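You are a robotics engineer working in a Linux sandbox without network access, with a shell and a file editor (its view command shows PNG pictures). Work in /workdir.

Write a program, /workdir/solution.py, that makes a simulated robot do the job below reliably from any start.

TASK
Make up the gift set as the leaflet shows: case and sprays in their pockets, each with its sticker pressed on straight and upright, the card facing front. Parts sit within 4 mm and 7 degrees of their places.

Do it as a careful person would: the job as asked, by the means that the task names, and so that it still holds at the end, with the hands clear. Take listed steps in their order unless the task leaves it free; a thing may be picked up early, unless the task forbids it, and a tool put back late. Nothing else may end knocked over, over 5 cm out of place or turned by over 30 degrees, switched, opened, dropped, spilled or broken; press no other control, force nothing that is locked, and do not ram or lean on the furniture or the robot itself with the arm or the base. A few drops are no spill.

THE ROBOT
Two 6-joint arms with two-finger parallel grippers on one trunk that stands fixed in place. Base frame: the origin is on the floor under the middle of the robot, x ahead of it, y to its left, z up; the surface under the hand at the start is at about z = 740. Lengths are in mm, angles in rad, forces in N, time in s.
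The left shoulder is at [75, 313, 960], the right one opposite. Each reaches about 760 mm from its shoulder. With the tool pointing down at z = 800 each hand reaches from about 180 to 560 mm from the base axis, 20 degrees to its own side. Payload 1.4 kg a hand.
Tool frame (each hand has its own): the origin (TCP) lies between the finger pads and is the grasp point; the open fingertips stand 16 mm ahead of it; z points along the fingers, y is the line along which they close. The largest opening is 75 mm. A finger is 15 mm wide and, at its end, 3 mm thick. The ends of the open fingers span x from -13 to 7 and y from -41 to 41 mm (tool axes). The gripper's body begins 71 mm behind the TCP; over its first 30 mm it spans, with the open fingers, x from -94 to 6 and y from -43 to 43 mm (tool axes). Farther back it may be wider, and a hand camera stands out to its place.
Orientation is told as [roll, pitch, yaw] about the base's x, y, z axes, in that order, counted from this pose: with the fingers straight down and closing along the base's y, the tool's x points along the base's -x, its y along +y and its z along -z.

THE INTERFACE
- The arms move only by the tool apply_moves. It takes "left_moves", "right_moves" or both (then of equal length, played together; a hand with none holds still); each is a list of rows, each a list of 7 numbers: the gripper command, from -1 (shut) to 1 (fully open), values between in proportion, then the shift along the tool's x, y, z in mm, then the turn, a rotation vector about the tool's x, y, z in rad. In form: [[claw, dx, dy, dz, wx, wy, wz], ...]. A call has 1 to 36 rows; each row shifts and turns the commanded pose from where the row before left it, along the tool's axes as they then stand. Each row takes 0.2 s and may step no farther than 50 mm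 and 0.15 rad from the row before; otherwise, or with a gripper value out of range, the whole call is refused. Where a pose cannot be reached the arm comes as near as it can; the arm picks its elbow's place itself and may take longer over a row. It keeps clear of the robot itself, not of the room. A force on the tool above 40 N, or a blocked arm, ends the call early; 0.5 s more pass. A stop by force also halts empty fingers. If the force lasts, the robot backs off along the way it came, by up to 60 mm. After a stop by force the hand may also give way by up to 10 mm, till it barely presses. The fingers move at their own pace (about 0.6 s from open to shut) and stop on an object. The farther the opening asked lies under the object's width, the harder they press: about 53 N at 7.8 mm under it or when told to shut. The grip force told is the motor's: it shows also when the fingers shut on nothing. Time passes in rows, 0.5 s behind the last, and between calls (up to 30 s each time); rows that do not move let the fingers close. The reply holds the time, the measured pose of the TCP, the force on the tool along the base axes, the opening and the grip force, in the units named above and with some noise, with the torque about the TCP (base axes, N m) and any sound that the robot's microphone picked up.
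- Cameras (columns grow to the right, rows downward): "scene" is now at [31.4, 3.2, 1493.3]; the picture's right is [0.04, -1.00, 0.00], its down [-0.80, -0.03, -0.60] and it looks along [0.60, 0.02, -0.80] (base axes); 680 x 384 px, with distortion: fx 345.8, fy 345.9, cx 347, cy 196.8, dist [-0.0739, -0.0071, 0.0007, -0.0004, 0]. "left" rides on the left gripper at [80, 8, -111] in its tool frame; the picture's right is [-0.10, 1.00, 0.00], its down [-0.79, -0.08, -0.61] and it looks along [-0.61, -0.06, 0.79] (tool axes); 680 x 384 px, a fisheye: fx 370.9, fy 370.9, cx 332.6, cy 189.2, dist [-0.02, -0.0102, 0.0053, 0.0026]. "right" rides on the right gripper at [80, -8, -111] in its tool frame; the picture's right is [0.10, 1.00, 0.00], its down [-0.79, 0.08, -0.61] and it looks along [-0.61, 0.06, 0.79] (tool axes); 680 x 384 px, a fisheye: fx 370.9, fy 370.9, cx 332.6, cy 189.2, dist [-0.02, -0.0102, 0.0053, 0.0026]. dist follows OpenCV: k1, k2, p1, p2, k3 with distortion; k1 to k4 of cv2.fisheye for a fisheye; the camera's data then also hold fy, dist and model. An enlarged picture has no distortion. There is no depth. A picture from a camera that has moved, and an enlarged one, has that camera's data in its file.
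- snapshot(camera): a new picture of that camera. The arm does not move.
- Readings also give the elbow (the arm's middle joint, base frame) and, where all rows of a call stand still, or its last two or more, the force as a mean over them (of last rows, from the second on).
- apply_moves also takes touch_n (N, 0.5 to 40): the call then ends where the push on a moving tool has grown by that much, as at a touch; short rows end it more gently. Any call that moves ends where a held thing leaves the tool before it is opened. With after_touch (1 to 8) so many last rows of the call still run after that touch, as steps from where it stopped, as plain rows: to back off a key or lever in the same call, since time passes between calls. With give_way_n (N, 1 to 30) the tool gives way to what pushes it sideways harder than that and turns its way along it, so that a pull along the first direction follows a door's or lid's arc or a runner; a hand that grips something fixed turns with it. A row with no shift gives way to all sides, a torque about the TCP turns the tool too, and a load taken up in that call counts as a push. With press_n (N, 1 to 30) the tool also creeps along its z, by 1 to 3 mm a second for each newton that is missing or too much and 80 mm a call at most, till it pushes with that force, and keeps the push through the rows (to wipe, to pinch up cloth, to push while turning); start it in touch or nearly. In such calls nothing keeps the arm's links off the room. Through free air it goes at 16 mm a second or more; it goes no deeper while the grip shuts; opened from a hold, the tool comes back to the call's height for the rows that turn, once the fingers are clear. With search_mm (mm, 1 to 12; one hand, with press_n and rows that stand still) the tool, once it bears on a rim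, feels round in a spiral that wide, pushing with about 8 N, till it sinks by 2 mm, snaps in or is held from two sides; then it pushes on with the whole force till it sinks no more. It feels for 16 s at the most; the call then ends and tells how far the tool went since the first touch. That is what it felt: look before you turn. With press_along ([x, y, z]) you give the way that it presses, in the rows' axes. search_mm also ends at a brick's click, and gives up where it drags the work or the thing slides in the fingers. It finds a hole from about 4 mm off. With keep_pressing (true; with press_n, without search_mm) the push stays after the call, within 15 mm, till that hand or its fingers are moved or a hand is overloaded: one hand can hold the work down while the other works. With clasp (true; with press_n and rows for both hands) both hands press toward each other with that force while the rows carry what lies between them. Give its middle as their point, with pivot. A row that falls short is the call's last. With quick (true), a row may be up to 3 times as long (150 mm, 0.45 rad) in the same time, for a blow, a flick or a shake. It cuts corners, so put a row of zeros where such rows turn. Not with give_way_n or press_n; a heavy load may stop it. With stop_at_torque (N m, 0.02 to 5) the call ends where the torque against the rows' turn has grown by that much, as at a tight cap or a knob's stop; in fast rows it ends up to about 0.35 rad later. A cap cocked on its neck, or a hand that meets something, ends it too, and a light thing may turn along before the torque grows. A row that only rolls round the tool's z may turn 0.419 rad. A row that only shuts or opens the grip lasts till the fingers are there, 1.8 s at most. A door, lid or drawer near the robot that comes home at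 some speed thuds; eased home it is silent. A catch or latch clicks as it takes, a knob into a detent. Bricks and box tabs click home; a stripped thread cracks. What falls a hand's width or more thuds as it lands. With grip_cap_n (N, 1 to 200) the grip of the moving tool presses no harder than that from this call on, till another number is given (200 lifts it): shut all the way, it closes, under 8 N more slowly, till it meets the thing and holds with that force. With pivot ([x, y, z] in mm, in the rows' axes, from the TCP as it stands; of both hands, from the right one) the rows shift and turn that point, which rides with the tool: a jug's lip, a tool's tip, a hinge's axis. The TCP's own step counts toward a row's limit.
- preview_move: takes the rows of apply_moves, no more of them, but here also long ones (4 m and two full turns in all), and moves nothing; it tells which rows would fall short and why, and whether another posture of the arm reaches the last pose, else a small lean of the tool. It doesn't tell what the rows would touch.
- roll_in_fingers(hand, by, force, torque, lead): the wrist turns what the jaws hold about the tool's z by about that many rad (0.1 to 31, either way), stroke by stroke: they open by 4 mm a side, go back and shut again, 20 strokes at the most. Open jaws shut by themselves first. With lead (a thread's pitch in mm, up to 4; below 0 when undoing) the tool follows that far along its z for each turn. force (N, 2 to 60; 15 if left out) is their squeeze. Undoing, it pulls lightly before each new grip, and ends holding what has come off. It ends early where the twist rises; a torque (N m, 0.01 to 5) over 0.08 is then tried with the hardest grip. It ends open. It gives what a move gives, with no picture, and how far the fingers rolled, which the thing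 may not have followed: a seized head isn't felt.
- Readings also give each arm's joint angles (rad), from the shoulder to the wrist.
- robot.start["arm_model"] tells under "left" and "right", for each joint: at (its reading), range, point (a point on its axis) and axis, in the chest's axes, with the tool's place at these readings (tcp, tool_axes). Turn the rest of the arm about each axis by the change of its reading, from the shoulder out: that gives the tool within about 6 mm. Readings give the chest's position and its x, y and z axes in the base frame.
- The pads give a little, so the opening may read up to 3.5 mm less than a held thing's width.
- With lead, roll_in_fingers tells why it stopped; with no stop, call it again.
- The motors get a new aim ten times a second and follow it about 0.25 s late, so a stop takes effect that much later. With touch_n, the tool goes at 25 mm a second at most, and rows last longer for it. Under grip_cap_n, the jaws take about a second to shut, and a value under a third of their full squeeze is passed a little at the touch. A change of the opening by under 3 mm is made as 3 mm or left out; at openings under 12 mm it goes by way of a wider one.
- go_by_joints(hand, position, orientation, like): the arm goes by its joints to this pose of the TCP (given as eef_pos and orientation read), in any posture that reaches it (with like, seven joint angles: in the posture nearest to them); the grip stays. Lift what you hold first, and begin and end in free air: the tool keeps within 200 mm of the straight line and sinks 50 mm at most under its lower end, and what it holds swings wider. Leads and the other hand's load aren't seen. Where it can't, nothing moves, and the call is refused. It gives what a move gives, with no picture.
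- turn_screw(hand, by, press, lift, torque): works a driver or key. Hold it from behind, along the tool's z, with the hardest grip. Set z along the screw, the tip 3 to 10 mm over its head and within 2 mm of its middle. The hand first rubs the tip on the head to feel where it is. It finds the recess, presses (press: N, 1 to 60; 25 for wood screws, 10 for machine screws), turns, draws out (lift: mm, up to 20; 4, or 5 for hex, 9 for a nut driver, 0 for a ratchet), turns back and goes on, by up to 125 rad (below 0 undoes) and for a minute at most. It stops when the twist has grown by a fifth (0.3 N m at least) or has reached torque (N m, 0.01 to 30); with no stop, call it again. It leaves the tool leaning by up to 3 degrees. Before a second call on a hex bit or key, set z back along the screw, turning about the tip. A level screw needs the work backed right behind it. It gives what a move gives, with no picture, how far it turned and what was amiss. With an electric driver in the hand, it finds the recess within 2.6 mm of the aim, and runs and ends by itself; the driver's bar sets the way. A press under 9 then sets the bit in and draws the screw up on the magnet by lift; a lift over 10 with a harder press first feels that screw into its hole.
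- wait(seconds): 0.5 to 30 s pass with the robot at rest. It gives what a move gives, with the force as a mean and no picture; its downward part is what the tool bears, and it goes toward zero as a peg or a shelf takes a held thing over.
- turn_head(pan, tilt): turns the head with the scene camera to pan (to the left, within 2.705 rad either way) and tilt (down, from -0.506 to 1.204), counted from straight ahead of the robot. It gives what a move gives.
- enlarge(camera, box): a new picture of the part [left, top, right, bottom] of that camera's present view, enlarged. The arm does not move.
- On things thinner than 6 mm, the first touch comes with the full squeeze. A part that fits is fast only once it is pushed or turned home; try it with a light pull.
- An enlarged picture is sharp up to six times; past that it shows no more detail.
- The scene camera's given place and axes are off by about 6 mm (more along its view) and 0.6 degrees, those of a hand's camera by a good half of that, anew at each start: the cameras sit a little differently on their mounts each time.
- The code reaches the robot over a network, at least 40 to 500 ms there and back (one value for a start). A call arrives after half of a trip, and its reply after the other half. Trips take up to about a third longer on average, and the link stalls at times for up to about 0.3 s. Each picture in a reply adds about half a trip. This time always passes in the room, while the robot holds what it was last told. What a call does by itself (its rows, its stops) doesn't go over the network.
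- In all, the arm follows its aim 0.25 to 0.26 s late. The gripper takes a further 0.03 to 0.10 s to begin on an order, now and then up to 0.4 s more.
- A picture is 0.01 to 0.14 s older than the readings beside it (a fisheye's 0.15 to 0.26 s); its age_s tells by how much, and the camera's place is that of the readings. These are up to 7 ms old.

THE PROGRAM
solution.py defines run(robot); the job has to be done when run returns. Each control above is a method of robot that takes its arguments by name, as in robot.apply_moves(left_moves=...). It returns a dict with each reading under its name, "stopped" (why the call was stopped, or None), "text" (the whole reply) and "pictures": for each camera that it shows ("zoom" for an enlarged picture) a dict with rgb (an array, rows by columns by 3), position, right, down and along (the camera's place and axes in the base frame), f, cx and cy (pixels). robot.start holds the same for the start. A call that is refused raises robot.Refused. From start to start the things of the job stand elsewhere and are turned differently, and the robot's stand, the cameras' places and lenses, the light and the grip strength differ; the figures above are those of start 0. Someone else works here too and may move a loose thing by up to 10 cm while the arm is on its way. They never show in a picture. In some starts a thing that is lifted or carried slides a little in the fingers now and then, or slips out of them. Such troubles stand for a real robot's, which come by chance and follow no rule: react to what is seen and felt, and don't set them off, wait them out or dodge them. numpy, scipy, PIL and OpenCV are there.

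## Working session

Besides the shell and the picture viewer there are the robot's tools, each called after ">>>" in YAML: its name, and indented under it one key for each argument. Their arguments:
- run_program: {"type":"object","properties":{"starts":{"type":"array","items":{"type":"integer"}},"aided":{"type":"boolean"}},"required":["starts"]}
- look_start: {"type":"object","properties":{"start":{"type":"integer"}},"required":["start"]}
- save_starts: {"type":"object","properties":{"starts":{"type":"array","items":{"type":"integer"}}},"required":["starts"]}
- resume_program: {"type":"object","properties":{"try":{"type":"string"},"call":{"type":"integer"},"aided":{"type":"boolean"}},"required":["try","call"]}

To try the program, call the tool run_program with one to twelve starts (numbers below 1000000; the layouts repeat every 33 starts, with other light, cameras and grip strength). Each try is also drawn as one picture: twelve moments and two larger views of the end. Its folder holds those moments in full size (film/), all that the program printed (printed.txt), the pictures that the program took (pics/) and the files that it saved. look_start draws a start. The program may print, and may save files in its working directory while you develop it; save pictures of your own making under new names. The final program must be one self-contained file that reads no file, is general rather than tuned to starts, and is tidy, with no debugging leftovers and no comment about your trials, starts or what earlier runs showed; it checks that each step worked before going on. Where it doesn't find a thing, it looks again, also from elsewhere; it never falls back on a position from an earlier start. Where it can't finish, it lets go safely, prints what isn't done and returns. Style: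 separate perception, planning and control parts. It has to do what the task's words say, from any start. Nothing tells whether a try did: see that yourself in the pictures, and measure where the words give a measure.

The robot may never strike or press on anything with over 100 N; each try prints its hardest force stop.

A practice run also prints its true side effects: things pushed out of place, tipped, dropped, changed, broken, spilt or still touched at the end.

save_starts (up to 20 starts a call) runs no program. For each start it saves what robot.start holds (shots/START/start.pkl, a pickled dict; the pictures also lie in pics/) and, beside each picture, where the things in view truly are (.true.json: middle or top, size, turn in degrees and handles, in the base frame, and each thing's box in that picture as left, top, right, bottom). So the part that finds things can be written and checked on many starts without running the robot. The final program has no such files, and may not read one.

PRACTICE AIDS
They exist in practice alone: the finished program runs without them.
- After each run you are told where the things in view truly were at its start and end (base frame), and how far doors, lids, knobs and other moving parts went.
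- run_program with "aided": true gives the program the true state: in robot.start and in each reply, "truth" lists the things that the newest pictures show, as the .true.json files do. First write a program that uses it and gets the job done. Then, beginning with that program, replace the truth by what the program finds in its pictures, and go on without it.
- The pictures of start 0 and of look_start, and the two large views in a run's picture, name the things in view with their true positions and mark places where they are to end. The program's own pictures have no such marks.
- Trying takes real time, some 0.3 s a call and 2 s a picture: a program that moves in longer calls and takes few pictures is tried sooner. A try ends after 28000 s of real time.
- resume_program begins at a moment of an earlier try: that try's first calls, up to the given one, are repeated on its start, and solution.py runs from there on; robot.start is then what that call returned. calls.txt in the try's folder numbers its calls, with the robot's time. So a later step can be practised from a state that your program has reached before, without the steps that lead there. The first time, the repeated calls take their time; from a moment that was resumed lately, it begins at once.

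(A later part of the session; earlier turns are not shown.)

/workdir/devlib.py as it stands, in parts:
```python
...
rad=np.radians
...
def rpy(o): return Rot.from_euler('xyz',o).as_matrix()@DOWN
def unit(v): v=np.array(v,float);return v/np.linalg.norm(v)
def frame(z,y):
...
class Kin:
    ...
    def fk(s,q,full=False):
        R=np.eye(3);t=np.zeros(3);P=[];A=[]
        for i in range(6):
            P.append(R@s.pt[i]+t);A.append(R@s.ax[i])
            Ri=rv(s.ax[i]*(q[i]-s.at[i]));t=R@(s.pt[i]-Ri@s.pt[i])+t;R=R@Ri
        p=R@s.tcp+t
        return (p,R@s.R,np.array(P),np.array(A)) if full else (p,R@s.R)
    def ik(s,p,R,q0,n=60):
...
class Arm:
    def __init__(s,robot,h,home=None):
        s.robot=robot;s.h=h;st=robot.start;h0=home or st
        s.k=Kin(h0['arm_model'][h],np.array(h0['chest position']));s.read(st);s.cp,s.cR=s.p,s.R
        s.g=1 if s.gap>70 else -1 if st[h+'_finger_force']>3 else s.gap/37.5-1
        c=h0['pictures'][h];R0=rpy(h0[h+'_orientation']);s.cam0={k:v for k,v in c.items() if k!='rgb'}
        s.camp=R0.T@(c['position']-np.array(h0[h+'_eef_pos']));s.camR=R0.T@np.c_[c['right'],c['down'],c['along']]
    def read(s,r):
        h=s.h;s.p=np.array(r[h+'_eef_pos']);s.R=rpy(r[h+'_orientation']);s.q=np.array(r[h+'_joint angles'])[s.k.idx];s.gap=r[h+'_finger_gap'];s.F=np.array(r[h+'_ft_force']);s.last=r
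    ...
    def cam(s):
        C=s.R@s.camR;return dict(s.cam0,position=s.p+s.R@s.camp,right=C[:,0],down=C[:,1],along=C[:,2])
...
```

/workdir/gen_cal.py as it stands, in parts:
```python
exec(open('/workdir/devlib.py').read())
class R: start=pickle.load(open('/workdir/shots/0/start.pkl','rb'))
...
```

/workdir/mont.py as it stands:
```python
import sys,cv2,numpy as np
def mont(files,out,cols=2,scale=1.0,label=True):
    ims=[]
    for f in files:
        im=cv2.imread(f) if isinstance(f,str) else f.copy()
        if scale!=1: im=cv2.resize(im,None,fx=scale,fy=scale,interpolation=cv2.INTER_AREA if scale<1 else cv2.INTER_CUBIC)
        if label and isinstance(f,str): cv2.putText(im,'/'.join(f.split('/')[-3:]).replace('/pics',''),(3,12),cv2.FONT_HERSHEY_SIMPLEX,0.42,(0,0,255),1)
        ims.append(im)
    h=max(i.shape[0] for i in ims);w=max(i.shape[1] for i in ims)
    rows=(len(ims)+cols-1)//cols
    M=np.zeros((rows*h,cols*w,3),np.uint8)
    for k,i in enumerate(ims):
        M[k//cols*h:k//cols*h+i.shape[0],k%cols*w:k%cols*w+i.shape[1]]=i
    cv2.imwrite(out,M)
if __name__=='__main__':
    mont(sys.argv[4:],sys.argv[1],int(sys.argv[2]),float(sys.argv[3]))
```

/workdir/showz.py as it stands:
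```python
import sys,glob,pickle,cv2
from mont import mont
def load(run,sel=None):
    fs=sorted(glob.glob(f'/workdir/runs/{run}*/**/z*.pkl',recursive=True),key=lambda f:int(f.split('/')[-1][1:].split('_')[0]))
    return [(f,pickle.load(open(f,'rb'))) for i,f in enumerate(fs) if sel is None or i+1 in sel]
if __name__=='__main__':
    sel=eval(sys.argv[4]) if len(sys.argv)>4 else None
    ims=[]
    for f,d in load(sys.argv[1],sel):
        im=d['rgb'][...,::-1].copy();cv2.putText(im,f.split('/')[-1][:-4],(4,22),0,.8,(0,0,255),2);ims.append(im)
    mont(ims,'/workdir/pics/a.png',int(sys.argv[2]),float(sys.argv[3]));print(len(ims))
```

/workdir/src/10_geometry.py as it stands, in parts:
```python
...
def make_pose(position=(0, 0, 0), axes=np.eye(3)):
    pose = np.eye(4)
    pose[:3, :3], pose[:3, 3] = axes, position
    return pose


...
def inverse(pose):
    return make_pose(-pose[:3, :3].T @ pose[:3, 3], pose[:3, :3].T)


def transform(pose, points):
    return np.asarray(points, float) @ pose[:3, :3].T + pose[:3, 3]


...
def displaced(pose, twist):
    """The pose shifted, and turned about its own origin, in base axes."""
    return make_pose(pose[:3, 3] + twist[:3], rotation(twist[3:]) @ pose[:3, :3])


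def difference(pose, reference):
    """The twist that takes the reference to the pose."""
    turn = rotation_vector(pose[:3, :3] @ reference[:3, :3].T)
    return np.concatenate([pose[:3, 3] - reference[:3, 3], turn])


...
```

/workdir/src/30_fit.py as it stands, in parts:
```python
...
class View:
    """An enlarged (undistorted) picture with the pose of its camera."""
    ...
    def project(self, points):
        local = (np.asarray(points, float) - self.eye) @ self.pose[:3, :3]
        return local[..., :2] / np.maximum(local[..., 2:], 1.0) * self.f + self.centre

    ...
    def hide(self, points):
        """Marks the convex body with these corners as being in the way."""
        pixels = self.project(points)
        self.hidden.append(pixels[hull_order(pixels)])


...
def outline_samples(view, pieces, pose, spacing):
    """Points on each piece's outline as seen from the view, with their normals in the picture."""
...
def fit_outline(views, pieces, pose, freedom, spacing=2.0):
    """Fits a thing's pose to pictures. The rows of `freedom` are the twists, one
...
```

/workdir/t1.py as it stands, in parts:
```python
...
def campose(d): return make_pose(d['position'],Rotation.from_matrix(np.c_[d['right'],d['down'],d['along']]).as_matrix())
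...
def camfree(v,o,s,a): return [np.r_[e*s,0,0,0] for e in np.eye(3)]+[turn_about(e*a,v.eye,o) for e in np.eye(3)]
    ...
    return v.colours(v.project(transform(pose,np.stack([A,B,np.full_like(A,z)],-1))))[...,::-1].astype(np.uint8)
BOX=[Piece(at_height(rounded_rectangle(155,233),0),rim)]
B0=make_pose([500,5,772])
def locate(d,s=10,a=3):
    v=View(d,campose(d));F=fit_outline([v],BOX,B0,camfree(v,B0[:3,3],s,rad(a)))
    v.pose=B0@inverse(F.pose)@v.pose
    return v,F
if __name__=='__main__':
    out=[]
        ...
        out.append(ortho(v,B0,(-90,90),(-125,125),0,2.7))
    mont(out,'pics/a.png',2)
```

>>> run_program:
  starts: [0,4,9]

```text
start 0: the program ran to its end; ended at 93 s after 102 calls; force stops 0; side effects: none; picture: runs/006_start0/film.png
truly, at the start (base frame, mm): yellow mask case middle [494.0, 172.0, 759.0], turned 89.0 degrees; pink pocket spray middle [499.0, 347.0, 765.0], turned -95.0 degrees; blue pocket spray middle [476.0, 260.0, 765.0], turned 73.0 degrees; navy sticker middle [556.0, -260.0, 814.0], turned -90.0 degrees; green sticker middle [543.0, -320.0, 814.0], turned -90.0 degrees; orange sticker middle [543.0, -200.0, 814.0], turned -90.0 degrees; yellow greeting card middle [627.0, 290.0, 811.0], turned -90.0 degrees; pen pot middle [-15.0, 630.0, 799.0], turned 180.0 degrees; sticker peel block middle [572.0, -260.0, 781.0], turned -90.0 degrees
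truly, at the end (base frame, mm): yellow mask case middle [494.0, 172.0, 759.0], turned 89.0 degrees; pink pocket spray middle [499.0, 347.0, 765.0], turned -95.0 degrees; blue pocket spray middle [476.0, 260.0, 765.0], turned 73.0 degrees; navy sticker middle [556.0, -260.0, 814.0], turned -90.0 degrees; green sticker middle [543.0, -320.0, 814.0], turned -90.0 degrees; orange sticker middle [543.0, -200.0, 814.0], turned -90.0 degrees; yellow greeting card middle [627.0, 290.0, 811.0], turned -90.0 degrees; sticker peel block middle [572.0, -260.0, 781.0], turned -90.0 degrees; pen pot middle [-15.0, 630.0, 799.0], turned 180.0 degrees
.5 878.9] err [ 0.1  -0.84 -3.07] dq [ -3.  10.  -2.   2.  -7. -12.] F [ 0.7 -0.2  0.3] gap 74.9 0.1 
right t 60.9 p [356.2 -70.9 886.3] err [ 0.95 -2.13  0.49] dq [ -6. -11.  13. -15.  -4. -11.] F [-1.8 -3.5 -1.1] gap 74.9 0.1 
right t 62.7 p [ 476.8 -115.2  872.9] err [-3.05 -1.29  1.96] dq [  1. -10.  -5.  30.   3.   6.] F [-6.7 -1.8  1. ] gap 74.9 0.1 
right t 64.2 p [ 444.4 -130.8  890.1] err [ 4.65  0.72 -0.97] dq [ -1.  15. -11.  -9.   1.   7.] F [ 1.8  1.3 -1.5] gap 74.9 0.1 
right t 66.2 p [ 415.4 -196.7  858.5] err [ 0.24  0.02 -4.44] dq [ 5. 16. -7.  5.  9. -9.] F [ 3.2  0.7 -0.6] gap 74.9 0.1 
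right t 68.4 p [330.6 -10.2 935.1] err [-1.24  0.79 -8.02] dq [  4.  16.  12. -18.   1.  -4.] F [-0.3 -1.1 -3.4] gap 74.9 0.2 
right t 70.5 p [ 445.7 -106.3  946.4] err [-2.84  0.8  -2.63] dq [  8. -10.  21. -18.  11.  -9.] F [-3.8 -0.6 -2.9] gap 74.9 0.0 
right t 72.3 p [ 412.7 -111.5  940.7] err [-1.41 -0.46 -0.09] dq [ -3. -13.  18. -13.  -7.  11.] F [-4.9 -3.6 -2.2] gap 74.9 0.1 
right t 73.9 p [401.1   4.5 920.1] err [-0.16 -4.07  1.83] dq [ -8. -17.  22. -14.  -7. -13.] F [-6.3 -6.  -2.5] gap 74.9 0.2 
right t 75.3 p [376.5  -1.6 942.2] err [ 0.19 -2.6  -3.51] dq [-4.  6.  4.  2. -2. -8.] F [5.1 3.4 1.7] gap 74.9 0.0 
right t 76.7 p [431.5 -31.9 927.2] err [-1.9  -3.68  2.18] dq [ -3. -29.  40. -22.   4. -13.] F [-10.4  -6.4  -3.6] gap 74.9 0.1 
right t 77.8 p [484.7 -23.1 899.1] err [ 0.64 -0.57  3.3 ] dq [ -3. -20.  25. -18.  -3.   1.] F [-11.3  -6.9  -2.7] gap 74.9 0.0 
right t 80.6 p [393.1  -8.5 923.5] err [-0.31 -0.57 -5.83] dq [-3. 17. -6.  7. -7. 12.] F [6.3 6.5 1.7] gap 74.9 0.1 
right t 82.2 p [ 432.8 -121.4  903.6] err [-0.45 -0.3  -4.59] dq [ 1. 11.  1. -4.  5. 10.] F [0.3 0.9 0. ] gap 74.9 0.0 
right t 84.0 p [425.2 -58.4 870.8] err [ 3.06 -2.52  6.08] dq [ -7. -10.  -6.   6.   3.   5.] F [-3.9 -3.5  0.8] gap 74.9 0.0 
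right t 85.5 p [470.  -63.6 896.2] err [-2.98 -3.35 -9.74] dq [-2. 23. -7. 19. -7. 11.] F [ 4.1  2.8 -2. ] gap 74.9 0.0 
right t 87.3 p [ 451.1 -190.5  941. ] err [ 1.07  2.79 -2.28] dq [  8.   5.   4. -14.   6.  13.] F [7.5 3.7 2.4] gap 74.9 0.1 
right t 88.6 p [ 485.6 -242.9  931.7] err [-1.54 -0.24 -0.76] dq [ 1.  5. -9. 16.  5.  4.] F [5.4 2.3 0.7] gap 74.9 0.1 
right t 89.7 p [ 484.6 -243.4  964.9] err [-2.54 -0.74 -7.56] dq [  1.   1.  21. -13.   5.   4.] F [-0.2  0.8 -1.7] gap 74.9 0.0 
right t 93.4 p [ 282.8 -429.6  976.5] err [ 2.81  0.39 -3.5 ] dq [  2.   7.   6. -14.  -9.  -8.] F [ 5.6 -3.3  2.9] gap 74.9 0.0

start 4: the program ran to its end; ended at 93 s after 102 calls; force stops 0; side effects: none; picture: runs/006_start4/film.png
truly, at the start (base frame, mm): yellow mask case middle [490.0, 192.0, 759.0], turned -88.0 degrees; pink pocket spray middle [499.0, 347.0, 765.0], turned -95.0 degrees; blue pocket spray middle [496.0, 269.0, 765.0], turned -86.0 degrees; navy sticker middle [556.0, -260.0, 814.0], turned -90.0 degrees; green sticker middle [543.0, -320.0, 814.0], turned -90.0 degrees; orange sticker middle [543.0, -200.0, 814.0], turned -90.0 degrees; yellow greeting card middle [628.0, 290.0, 811.0], turned -90.0 degrees; pen pot middle [-15.0, 630.0, 799.0], turned 180.0 degrees; sticker peel block middle [572.0, -260.0, 781.0], turned -90.0 degrees
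truly, at the end (base frame, mm): yellow mask case middle [490.0, 192.0, 759.0], turned -88.0 degrees; pink pocket spray middle [499.0, 347.0, 765.0], turned -95.0 degrees; blue pocket spray middle [496.0, 269.0, 765.0], turned -86.0 degrees; navy sticker middle [556.0, -260.0, 814.0], turned -90.0 degrees; green sticker middle [543.0, -320.0, 814.0], turned -90.0 degrees; orange sticker middle [543.0, -200.0, 814.0], turned -90.0 degrees; yellow greeting card middle [628.0, 290.0, 811.0], turned -90.0 degrees; sticker peel block middle [572.0, -260.0, 781.0], turned -90.0 degrees; pen pot middle [-15.0, 630.0, 799.0], turned 180.0 degrees
881.1] err [-0.2  -0.14 -0.87] dq [-3.  3. -1.  5. -8. -7.] F [2.9 1.2 1.2] gap 75.0 0.0 
right t 60.4 p [354.3 -70.  886.5] err [-0.95 -1.23  0.69] dq [ -4. -14.  17. -15.  -6.  -3.] F [-0.9 -2.4 -0.8] gap 75.0 0.1 
right t 62.1 p [ 476.5 -115.   872.1] err [-3.35 -1.09  1.16] dq [  2. -10.   4.  17.   5.   2.] F [-4.1 -0.4  0.8] gap 75.0 0.0 
right t 63.7 p [ 444.5 -128.8  888.9] err [ 4.75  2.72 -2.17] dq [  3.  19. -11. -16.   7.   9.] F [4.2 1.6 0.4] gap 75.0 0.0 
right t 65.6 p [ 414.4 -196.2  860.1] err [-0.76  0.52 -2.84] dq [ 6.  8. -5.  9.  9. -9.] F [ 2.2  1.8 -0.7] gap 75.0 0.0 
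right t 67.8 p [329.5 -13.3 939.1] err [-2.34 -2.31 -4.02] dq [ -3.  -3.  14.  -3. -10.  -9.] F [ 0.6 -0.9 -2.7] gap 75.0 0.1 
right t 70.0 p [ 446.8 -107.3  951.8] err [-1.74 -0.2   2.77] dq [  3. -15.  12.  -6.   7.  -7.] F [-2.9  1.3  1.2] gap 75.0 0.1 
right t 71.7 p [ 413.5 -111.7  942.6] err [-0.61 -0.66  1.81] dq [ -5. -12.  11.  -6.  -7.   7.] F [-5.6 -4.4 -1.6] gap 75.0 0.0 
right t 73.4 p [401.5   7.  920.6] err [ 0.24 -1.57  2.33] dq [ -4. -12.  14. -11.  -4.  -4.] F [-0.4  0.4 -0.2] gap 75.0 0.1 
right t 74.8 p [377.3  -0.8 943.2] err [ 0.99 -1.8  -2.51] dq [ -8.   9.  -5.   5. -10. -14.] F [1.5 0.6 0.7] gap 75.0 0.0 
right t 76.1 p [432.  -29.  927.6] err [-1.4  -0.78  2.58] dq [  2. -24.  31. -20.   3.  -9.] F [-3.2 -1.4 -1. ] gap 75.0 0.0 
right t 77.4 p [482.5 -22.  902.8] err [-1.56  0.53  7.  ] dq [  1. -39.  47. -25.  -3.   4.] F [-12.3  -6.3  -2.1] gap 75.0 0.0 
right t 80.2 p [393.3  -8.2 923.4] err [-0.11 -0.27 -5.93] dq [ -5.  19. -11.   7. -11.   9.] F [4.4 3.8 0.1] gap 75.0 0.2 
right t 81.7 p [ 433.5 -118.3  903.2] err [ 0.25  2.8  -4.99] dq [ 7. 18. -8. -2.  5.  9.] F [7.6 4.6 2.1] gap 75.0 0.0 
right t 83.4 p [423.7 -57.9 871.9] err [ 1.56 -2.02  7.18] dq [ -6. -18.   2.   2.   5.  10.] F [-1.1 -2.6  1.8] gap 75.0 0.1 
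right t 85.0 p [469.3 -64.6 894.2] err [ -3.68  -4.35 -11.74] dq [-5. 26. -2. 18. -7. 10.] F [ 1.8  1.4 -0.9] gap 75.0 0.1 
right t 86.7 p [ 453.4 -193.2  942.8] err [ 3.37  0.09 -0.48] dq [  0.  12. -13.  -2.  10.   5.] F [ 3.9  2.7 -0.5] gap 75.0 0.1 
right t 88.0 p [ 488.  -242.5  928.6] err [ 0.86  0.16 -3.86] dq [  2.  17. -11.   7.   4.   5.] F [5.8 2.1 0.7] gap 75.0 0.0 
right t 89.2 p [ 487.8 -242.6  964.4] err [ 0.66  0.06 -8.06] dq [ 2. 18.  2. -6.  5.  5.] F [-0.6  0.2 -2.2] gap 75.0 0.1 
right t 92.8 p [ 284.9 -429.4  976.3] err [ 4.91  0.59 -3.7 ] dq [  5.  16.  -4. -11.  -9. -11.] F [ 1.5 -0.2  0.2] gap 75.0 0.1

start 9: the program ran to its end; ended at 108 s after 102 calls; force stops 0; side effects: none; picture: runs/006_start9/film.png
truly, at the start (base frame, mm): yellow mask case middle [490.0, 192.0, 759.0], turned -88.0 degrees; pink pocket spray middle [499.0, 347.0, 765.0], turned -95.0 degrees; blue pocket spray middle [496.0, 269.0, 765.0], turned -86.0 degrees; navy sticker middle [556.0, -260.0, 814.0], turned -90.0 degrees; green sticker middle [543.0, -320.0, 814.0], turned -90.0 degrees; orange sticker middle [543.0, -200.0, 814.0], turned -90.0 degrees; yellow greeting card middle [628.0, 290.0, 811.0], turned -90.0 degrees; pen pot middle [-15.0, 630.0, 799.0], turned 180.0 degrees; sticker peel block middle [572.0, -260.0, 781.0], turned -90.0 degrees
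truly, at the end (base frame, mm): yellow mask case middle [490.0, 192.0, 759.0], turned -88.0 degrees; pink pocket spray middle [499.0, 347.0, 765.0], turned -95.0 degrees; blue pocket spray middle [496.0, 269.0, 765.0], turned -86.0 degrees; navy sticker middle [556.0, -260.0, 814.0], turned -90.0 degrees; green sticker middle [543.0, -320.0, 814.0], turned -90.0 degrees; orange sticker middle [543.0, -200.0, 814.0], turned -90.0 degrees; yellow greeting card middle [628.0, 290.0, 811.0], turned -90.0 degrees; sticker peel block middle [572.0, -260.0, 781.0], turned -90.0 degrees; pen pot middle [-15.0, 630.0, 799.0], turned 180.0 degrees
1.1  -0.84 -0.67] dq [ -9.   3.  -7.   8. -12. -10.] F [6.3 3.4 0.4] gap 74.5 0.0 
right t 70.8 p [355.5 -69.6 887.7] err [ 0.25 -0.83  1.89] dq [ -3. -14.  11.  -8.  -6.  -6.] F [-1.7 -2.9 -0.7] gap 74.5 0.1 
right t 72.8 p [ 477.2 -112.7  873.7] err [-2.65  1.21  2.76] dq [  9. -15.   8.   7.  16.  12.] F [-4.  -0.3  0.1] gap 74.5 0.0 
right t 74.6 p [ 442.4 -129.1  889.1] err [ 2.65  2.42 -1.97] dq [ 5. 13. -9. -6.  7.  9.] F [ 4.4  2.4 -0.7] gap 74.5 0.0 
right t 76.8 p [ 414.9 -196.4  859. ] err [-0.26  0.32 -3.94] dq [  5.  13.  -9.  13.   7. -11.] F [ 3.5  0.7 -1.7] gap 74.5 0.1 
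right t 79.3 p [331.8 -14.1 938.7] err [-0.04 -3.11 -4.42] dq [ -8.   3.  10.  -3. -10.  -6.] F [ 3.9  3.  -1.2] gap 74.5 0.0 
right t 81.8 p [ 448.3 -108.4  950.5] err [-0.24 -1.3   1.47] dq [  0.  -9.   5.  -3.   4. -10.] F [-7.2 -0.1 -1.4] gap 74.5 0.1 
right t 83.8 p [ 414.2 -112.2  942.9] err [ 0.09 -1.16  2.11] dq [ -7. -13.  12. -10. -11.   6.] F [-0.3  0.6 -1.4] gap 74.5 0.1 
right t 85.8 p [402.1   7.7 923.9] err [ 0.84 -0.87  5.63] dq [ -4. -11.  -4.   5.  -7.  -6.] F [-6.6 -7.2 -3.6] gap 74.5 0.1 
right t 87.5 p [377.5  -0.3 943.7] err [ 1.19 -1.3  -2.01] dq [ -8.   9.  -5.   3. -12.  -8.] F [-0.1 -1.8 -1.1] gap 74.5 0.1 
right t 89.1 p [433.1 -28.7 929.1] err [-0.3  -0.48  4.08] dq [  1. -15.  11.  -8.   4. -16.] F [-8.8 -6.6 -2.2] gap 74.5 0.0 
right t 90.5 p [486.3 -19.1 901.7] err [2.24 3.43 5.9 ] dq [  2. -31.  36. -36.  -3.   4.] F [-11.   -6.5  -2.5] gap 74.5 0.1 
right t 93.6 p [393.2  -7.6 923.8] err [-0.21  0.33 -5.53] dq [ -3.  23. -17.  15.  -7.  12.] F [5.1 5.9 1.4] gap 74.5 0.1 
right t 95.4 p [ 434.6 -121.1  904. ] err [ 1.35 -0.   -4.19] dq [ 1. 14. -6. -0.  6.  6.] F [8.5 5.3 0.7] gap 74.5 0.0 
right t 97.5 p [424.8 -58.2 870.2] err [ 2.66 -2.32  5.48] dq [ -6. -16.   1.   1.   5.   6.] F [-5.7 -3.9 -0.6] gap 74.5 0.2 
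right t 99.3 p [471.  -64.6 895.8] err [ -1.98  -4.35 -10.14] dq [ -8.  15.   6.   4. -10.   5.] F [ 0.9  0.5 -0.7] gap 74.5 0.1 
right t 101.3 p [ 451.6 -193.5  942. ] err [ 1.57 -0.21 -1.28] dq [ 2.  4.  1. -7.  8.  4.] F [4.9 3.4 0.7] gap 74.5 0.1 
right t 102.8 p [ 487.  -242.6  930.9] err [-0.14  0.06 -1.56] dq [  2.  11. -14.  17.   4.   6.] F [ 2.3  1.7 -0.2] gap 74.5 0.1 
right t 104.2 p [ 484.4 -243.7  963.5] err [-2.74 -1.04 -8.96] dq [ 1.  8. 18. -9.  4.  6.] F [-2.3  0.2 -2.8] gap 74.5 0.1 
right t 108.0 p [ 283.7 -429.6  979.5] err [ 3.71  0.39 -0.5 ] dq [  1.  12. -12.  -0. -11.  -7.] F [ 2.6 -1.   0.8] gap 74.5 0.0
```

```bash
cd /workdir; sed -i 's/rounded_rectangle(155,233)/rounded_rectangle(154,232)/' t1.py; cat > t5.py <<'E'
from t1 import *
import pickle
data={}
for st in (0,4,9):
    for f,d in load(f'006_start{st}'):
        if d['tag']!='cal':continue
        v,F=locate(d,10,3);e=difference(v.pose,campose(d))
        data.setdefault((st,d['hand']),[]).append(dict(q=d['q'],T=make_pose(d['p'],d['R']),cam=campose(d),true=v.pose,F=tuple(F)))
pickle.dump(data,open('cal.pkl','wb'))
for k,L in data.items():
    E=np.array([np.r_[(lambda e:(e[:3],np.degrees(e[3:])))(difference(x['true']@inverse(x['cam'])@x['T'],x['T']))] for x in L])
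    print(k,'mean',E.mean(0),'sd',E.std(0),'support',min(x['F'][1] for x in L),np.mean([x['F'][1] for x in L]))
E
python3 t5.py
cat > t6.py <<'E'
from t1 import *
import pickle
exec(open('devlib.py').read().split('LOG=[]')[0].replace('def unit','def unit_'))
from scipy.optimize import least_squares
data=pickle.load(open('cal.pkl','rb'))
def grav(k,q):
    p,R,P,A=k.fk(q,True)
    # point masses: mid upper arm, elbow, mid forearm, wrist motors, gripper
    M=[(1,(P[1]+P[2])/2,.4),(1,P[2],.9),(2,(P[2]+P[3])/2,.4),(2,P[3],.45),(3,P[4],.4),(4,P[5],.4),(5,p+R@[-35,0,-85],.7)]
    t=np.zeros(6)
    for j,c,m in M:
        for i in range(j+1): t[i]+=A[i]@np.cross((c-P[i])/1000,[0,0,-9.81*m])
    return t
for key,L in data.items():
    s=pickle.load(open(f'runs/006_start{key[0]}/start.pkl','rb'));k=Kin(s['arm_model'][key[1]],np.array(s['chest position']))
    Q=np.array([k.ik(x['T'][:3,3],x['T'][:3,:3],x['q'])[0] for x in L]);G=np.array([grav(k,q) for q in Q])
    D=np.sign(np.diff(Q,axis=0,prepend=Q[:1]))
    for name,feats in (('off',[]),('off+grav',[G]),('off+grav+sgn',[G,np.tanh(G/.1)]),('off+grav+dir',[G,D]),('all',[G,np.tanh(G/.1),D]),('gain',[G,Q-Q.mean(0)])):
        def res(x):
            r=[]
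            for i,(q,l) in enumerate(zip(Q,L)):
                dq=x[12:18]+sum(f[i]*x[18+6*j:24+6*j] for j,f in enumerate(feats))
                T=make_pose(*k.fk(q+dq));cam=T@inverse(l['T'])@l['cam']@displaced(np.eye(4),x[:6]);cam=displaced(np.eye(4),x[6:12])@cam
                e=difference(cam@inverse(l['true'])@B0,B0);r.append(np.r_[e[:3],e[3:]*150])
            return np.r_[np.ravel(r),x[:3]/3*.3,x[3:6]/.006*.3,x[6:9]/1*.3,x[9:12]/.001*.3,x[12:]/.03*.3]
        o=least_squares(res,np.zeros(18+6*len(feats)),x_scale=np.r_[[1]*3,[.003]*3,[1]*3,[.003]*(9+6*len(feats))],loss='soft_l1',max_nfev=12);r=o.fun[:6*len(L)].reshape(-1,6)
        print(key,name,'rms',np.sqrt((r**2).mean(0)),'cam',o.x[:3],'mrad',(o.x[12:]*1000).round().astype(int))
E
python3 t6.py
```

```text
(0, 'left') mean [ 3.25 -4.03  3.44 -0.67 -1.96  1.26] sd [10.56  2.94  5.09  1.23  1.59  1.45] support 0.32642487046632124 0.6776914563951221
(0, 'right') mean [ 1.97 -0.6   1.15 -0.74 -0.77  0.6 ] sd [6.76 2.71 1.9  0.46 0.46 0.33] support 0.5647668393782384 0.742127240687624
(4, 'left') mean [ 2.59  2.59 -2.03  0.96  0.57 -0.44] sd [6.95 4.18 5.85 1.21 1.31 1.14] support 0.34967320261437906 0.615259835556239
(4, 'right') mean [ 1.79 -0.19 -1.9  -1.17 -0.6   0.32] sd [7.83 4.46 3.56 0.59 0.61 0.67] support 0.5440414507772021 0.7728130280185836
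(9, 'left') mean [ 3.38 -1.23 -0.96  2.49 -1.37 -1.6 ] sd [8.65 2.24 3.76 0.79 1.11 1.16] support 0.4067357512953368 0.5946980748397368
(9, 'right') mean [  5.67  -4.95 -14.34  -2.73   2.09  -1.24] sd [7.83 6.86 5.06 1.11 1.03 0.67] support 0.5233160621761658 0.7670530749319018
(0, 'left') off rms [8.76 6.79 4.52 2.59 3.79 3.88] cam [ 1.31  2.31 -0.76] mrad [  7   6   0 -33  22  27]
(0, 'left') off+grav rms [8.47 6.41 4.32 2.45 3.94 3.87] cam [ 1.82 -1.47  1.62] mrad [ 14 -71  88 -33  26  34   0   4  -9  12  34 248]
(0, 'left') off+grav+sgn rms [8.38 6.41 4.31 2.49 3.94 3.86] cam [ 1.78 -1.27  1.48] mrad [ 14 -36  45 -31  27  35   0   4 -10  13  33   3   0 -36  45  -1   0  41]
(0, 'left') off+grav+dir rms [8.49 6.89 4.21 2.64 3.77 3.7 ] cam [0.37 1.19 0.93] mrad [  9 -21  14 -30  24  27   0   2  -2   7  14  72  -6   0   0  -3  -4  -7]
(0, 'left') all rms [8.48 6.86 4.28 2.64 3.79 3.7 ] cam [0.41 1.48 0.81] mrad [  9  -8  12 -33  24  28   0   1  -3   2   7   0   0  -8  12   5   1  15  -5   0  -1  -4  -3  -7]
(0, 'left') gain rms [8.33 6.27 4.48 2.51 3.75 3.82] cam [ 1.79  3.8  -2.68] mrad [ 11   7  42 -32  27  32   0  -3  -2 -12  29  77 -20   9 -27 -28  -5  -7]
(0, 'right') off rms [7.28 1.89 1.6  1.1  1.04 0.88] cam [-2.52  0.57 -0.07] mrad [  1 -15  14  -4  13 -15]
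(0, 'right') off+grav rms [7.25 1.58 1.37 1.09 0.98 0.83] cam [-2.64 -0.44  1.65] mrad [  2 -73  45  -3  14 -13   0   3  -2  10  27  45]
(0, 'right') off+grav+sgn rms [7.24 1.6  1.36 1.08 0.96 0.83] cam [-2.61 -0.41  1.64] mrad [  2 -36  22  -8  13 -14   0   3  -2  10  47   1   0 -36  22   6  -4   8]
(0, 'right') off+grav+dir rms [6.76 1.27 1.2  0.92 0.79 0.65] cam [-2.48  1.3  -0.37] mrad [  2 -34   8   2  14 -15   0   1   0   5   6  19  -5  -1  -1  -2  -5  -3]
(0, 'right') all rms [6.74 1.29 1.2  0.92 0.78 0.67] cam [-2.46  1.27 -0.34] mrad [  1 -17   3 -19  13 -15   0   1   0   5  32   0   0 -17   3  22  -5   4  -5  -1  -1  -2  -5  -3]
(0, 'right') gain rms [6.95 1.46 1.29 1.12 0.94 0.8 ] cam [-1.96  2.93 -2.68] mrad [  6 -25  39 -12  16 -10   0   1  -4  12 -19 -10 -28 -20 -20  -6 -39  -2]
(4, 'left') off rms [10.36  6.95  4.64  3.34  3.38  2.96] cam [ 1.25 -0.69 -3.18] mrad [-10   7  -7  17  -2 -20]
(4, 'left') off+grav rms [9.92 7.19 4.57 3.25 3.23 2.89] cam [ 0.54 -4.46 -0.23] mrad [ -4 -47 -10  18  -1 -12   0   3   5  13  47  55]
(4, 'left') off+grav+sgn rms [9.91 7.17 4.57 3.24 3.23 2.89] cam [ 0.46 -4.39 -0.09] mrad [ -3 -24  -7  21  -1 -11   0   3   6  14  54   1   0 -24  -7  -3  -1  15]
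(4, 'left') off+grav+dir rms [9.74 6.34 4.62 3.03 3.33 2.85] cam [-1.17 -2.37 -0.34] mrad [ -7  15 -79  27   0 -16   0   0   9   7  21 -25  -8  -1  -1  -4  -3 -10]
(4, 'left') all rms [9.77 6.37 4.55 3.02 3.31 2.85] cam [-1.13 -2.08 -0.56] mrad [ -7   9 -34  23  -1 -16   0   0   7   2  12  -5   0   9 -34   7   1  -7  -9  -1  -2  -5  -3 -11]
(4, 'left') gain rms [9.68 7.37 4.53 3.17 3.29 2.9 ] cam [ 0.16 -3.59 -0.54] mrad [   5   72 -127   33   -4   -5    0   -9   23  -10  -65    7  -22   83    0  -12  -78   -5]
(4, 'right') off rms [7.68 5.11 2.47 1.46 1.52 1.97] cam [-1.34 -2.01  1.12] mrad [  5 -16  17   1  19  -6]
(4, 'right') off+grav rms [7.61 4.6  1.99 1.64 1.39 2.02] cam [-1.19 -4.11  3.29] mrad [  6 -87  53   8  21  -5   0   4  -4  17  34  49]
(4, 'right') off+grav+sgn rms [7.58 4.74 1.93 1.6  1.4  1.99] cam [-0.93 -3.66  2.61] mrad [  4 -42  21  -7  19  -7   0   3  -3  17 117   3   0 -42  21  20 -16  10]
(4, 'right') off+grav+dir rms [7.37 4.86 1.62 1.6  1.4  1.65] cam [-1.22 -0.32 -0.4 ] mrad [  9 -39   6  17  24  -4   0   2  -2  10  38  14  -6  -2  -1  -2  -1  -6]
(4, 'right') all rms [7.35 4.87 1.6  1.57 1.39 1.65] cam [-1.19 -0.15 -0.62] mrad [  9 -18   2 -38  23  -5   0   2  -2   9  78   1   0 -18   2  56  -8   2  -6  -2  -1  -2  -1  -6]
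(4, 'right') gain rms [7.36 4.48 1.82 1.75 1.34 1.79] cam [-0.79  0.34 -1.72] mrad [  8  67   9  -3  23  -4   0 -10   2   1   3 -18 -32  50 -31 -21 -32  -3]
(9, 'left') off rms [3.81 5.58 3.01 2.11 2.81 3.26] cam [ 0.23 -1.16 -1.58] mrad [  9  -4   3   3  35 -33]
(9, 'left') off+grav rms [3.58 5.37 3.04 2.06 2.89 3.25] cam [-0.1  -2.12 -0.84] mrad [ 11 -39   7   7  35 -31   0   2   0  10  11  82]
(9, 'left') off+grav+sgn rms [3.59 5.36 3.03 2.07 2.88 3.24] cam [-0.21 -2.41 -0.57] mrad [ 11 -20   6   6  35 -31   0   2   0  10  -5   3   0 -20   6   1   4  12]
(9, 'left') off+grav+dir rms [3.31 5.59 3.06 2.13 2.81 3.26] cam [-0.27 -0.8  -1.2 ] mrad [ 10 -22 -19  11  36 -32   0   1   2   9  -1  52  -3  -2  -2  -1  -2  -2]
(9, 'left') all rms [3.29 5.59 3.07 2.15 2.8  3.26] cam [-0.4  -1.17 -0.71] mrad [ 10  -9  -5   7  36 -33   0   1   0   7 -14   1   0  -9  -5   4   3   8  -3  -2  -2  -1  -2  -2]
(9, 'left') gain rms [3.61 5.24 3.07 2.08 2.79 3.21] cam [ 0.06 -0.2  -2.97] mrad [ 12  35 -38   5  38 -31   0  -5   7   2  19  18 -11  40  -7  -5   5  -2]
(9, 'right') off rms [7.82 5.23 2.97 1.7  1.76 1.75] cam [ 1.65 -5.49  6.16] mrad [ 7 -8  4 64 24 20]
(9, 'right') off+grav rms [7.7  4.94 2.22 1.76 1.61 1.72] cam [ 1.8  -4.94  5.43] mrad [ -1 -61  17  86  25  19   0   3  -4  17  -7   8]
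(9, 'right') off+grav+sgn rms [7.68 4.96 2.18 1.76 1.59 1.73] cam [ 1.9  -5.03  5.46] mrad [  5 -30  10  23  25  20   0   3  -5  17  13   1   0 -30  10  65  -4   2]
(9, 'right') off+grav+dir rms [7.18 5.1  2.24 1.79 1.52 1.59] cam [ 2.2  -3.34  3.05] mrad [  4 -20   2  88  24  18   0   1  -5  10 -22  11  -5  -1  -1  -1  -5  -2]
(9, 'right') all rms [7.19 5.09 2.24 1.79 1.52 1.59] cam [ 2.23 -3.47  2.91] mrad [  5 -10   0  14  25  18   0   1  -5   9 -15   0   0 -10   0  74  -1   2  -5  -1  -1  -1  -5  -2]
(9, 'right') gain rms [7.4  4.75 1.58 1.87 1.47 1.66] cam [ 1.67 -4.46  4.09] mrad [  6 191 -24  50  27  21   0 -23   6  19 -18 -16 -15 161 -30  -7 -19  -2]
```

```bash
cd /workdir; cat >> t1.py <<'E'
def finger_sections(gap,side,S=((16,-5,6,2.5),(-10,-26,7,7),(-50,-65,7,23),(-72,-94,8,23))):
    return [np.array([[x,side*(gap/2+y),z] for x in(a,b) for y in(0,t)]) for z,a,b,t in S]
def gripper_bodies(gap):
    B=[np.array([[x,y,z] for x in(-94,9) for y in(-41,41) for z in(-61,-90)])]
    for s in(-1,1):
        F=finger_sections(gap,s);B+=[np.vstack(p) for p in zip(F,F[1:])]
    return B
def handview(d):
    v=View(d,campose(d))
    if 'hand' in d:
        T=make_pose(d['p'],d['R'])
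        for b in gripper_bodies(d['gap']): v.hide(transform(T,b))
    return v
def draw(v,pieces,pose,col=(0,0,255),im=None,sp=2.):
    im=np.ascontiguousarray(v.rgb[...,::-1].astype(np.uint8)) if im is None else im
    for h in v.hidden: cv2.polylines(im,[h.clip(-5e3,5e3).astype(np.int32)],True,(0,200,0),1)
    for P,N in outline_samples(v,pieces,pose,sp):
        for u in v.project(P):
            if abs(u).max()<2000: cv2.circle(im,tuple((u*8).astype(int)),8,col,-1,cv2.LINE_AA,3)
    return im
def locate(d,s=10,a=3):
    v=handview(d);F=fit_outline([v],BOX,B0,camfree(v,B0[:3,3],s,rad(a)))
    v.pose=B0@inverse(F.pose)@v.pose
    return v,F
E
python3 - <<'E'
import re
s=open('/workdir/t1.py').read()
a=s.index("if __name__");b=s.index("def finger_sections")
open('/workdir/t1.py','w').write(s[:a]+s[b:])
E
python3 t5.py; cat > t7.py <<'E'
from t1 import *
o=[]
for f,d in load('006_start0'):
    if d['tag']!='cal':continue
    v,F=locate(d);im=draw(v,BOX,B0);cv2.putText(im,'%s %.2f'%(f[-11:-8],F.support),(5,30),0,1,(0,0,255),2);o.append((F.support,im))
o.sort(key=lambda x:x[0]);mont([x[1] for x in o[:6]],'pics/a.png',3,.66)
E
python3 t7.py
```

```text
(0, 'left') mean [ 2.09 -4.09  2.94 -0.82 -1.86  1.16] sd [9.16 2.84 4.07 1.19 1.57 1.38] support 0.42950819672131146 0.6958590181259671
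(0, 'right') mean [ 0.6  -0.63  0.8  -0.67 -0.76  0.62] sd [1.89 2.75 1.46 0.35 0.35 0.34] support 0.5895316804407713 0.7878160603869546
(4, 'left') mean [ 2.62  2.55 -2.02  0.96  0.59 -0.44] sd [6.92 4.2  5.83 1.21 1.31 1.15] support 0.34967320261437906 0.6341596947761923
(4, 'right') mean [ 0.44 -0.21 -2.15 -1.11 -0.55  0.34] sd [4.54 4.49 3.48 0.5  0.51 0.68] support 0.5706371191135734 0.819704315001558
(9, 'left') mean [ 6.09 -1.23 -1.6   2.47 -1.29 -1.62] sd [12.96  2.19  4.74  0.8   1.22  1.18] support 0.446524064171123 0.6031045369179758
(9, 'right') mean [  4.72  -5.04 -13.55  -2.7    1.93  -1.26] sd [6.06 6.94 7.12 1.05 1.52 0.66] support 0.4676056338028169 0.8236752002239052
```

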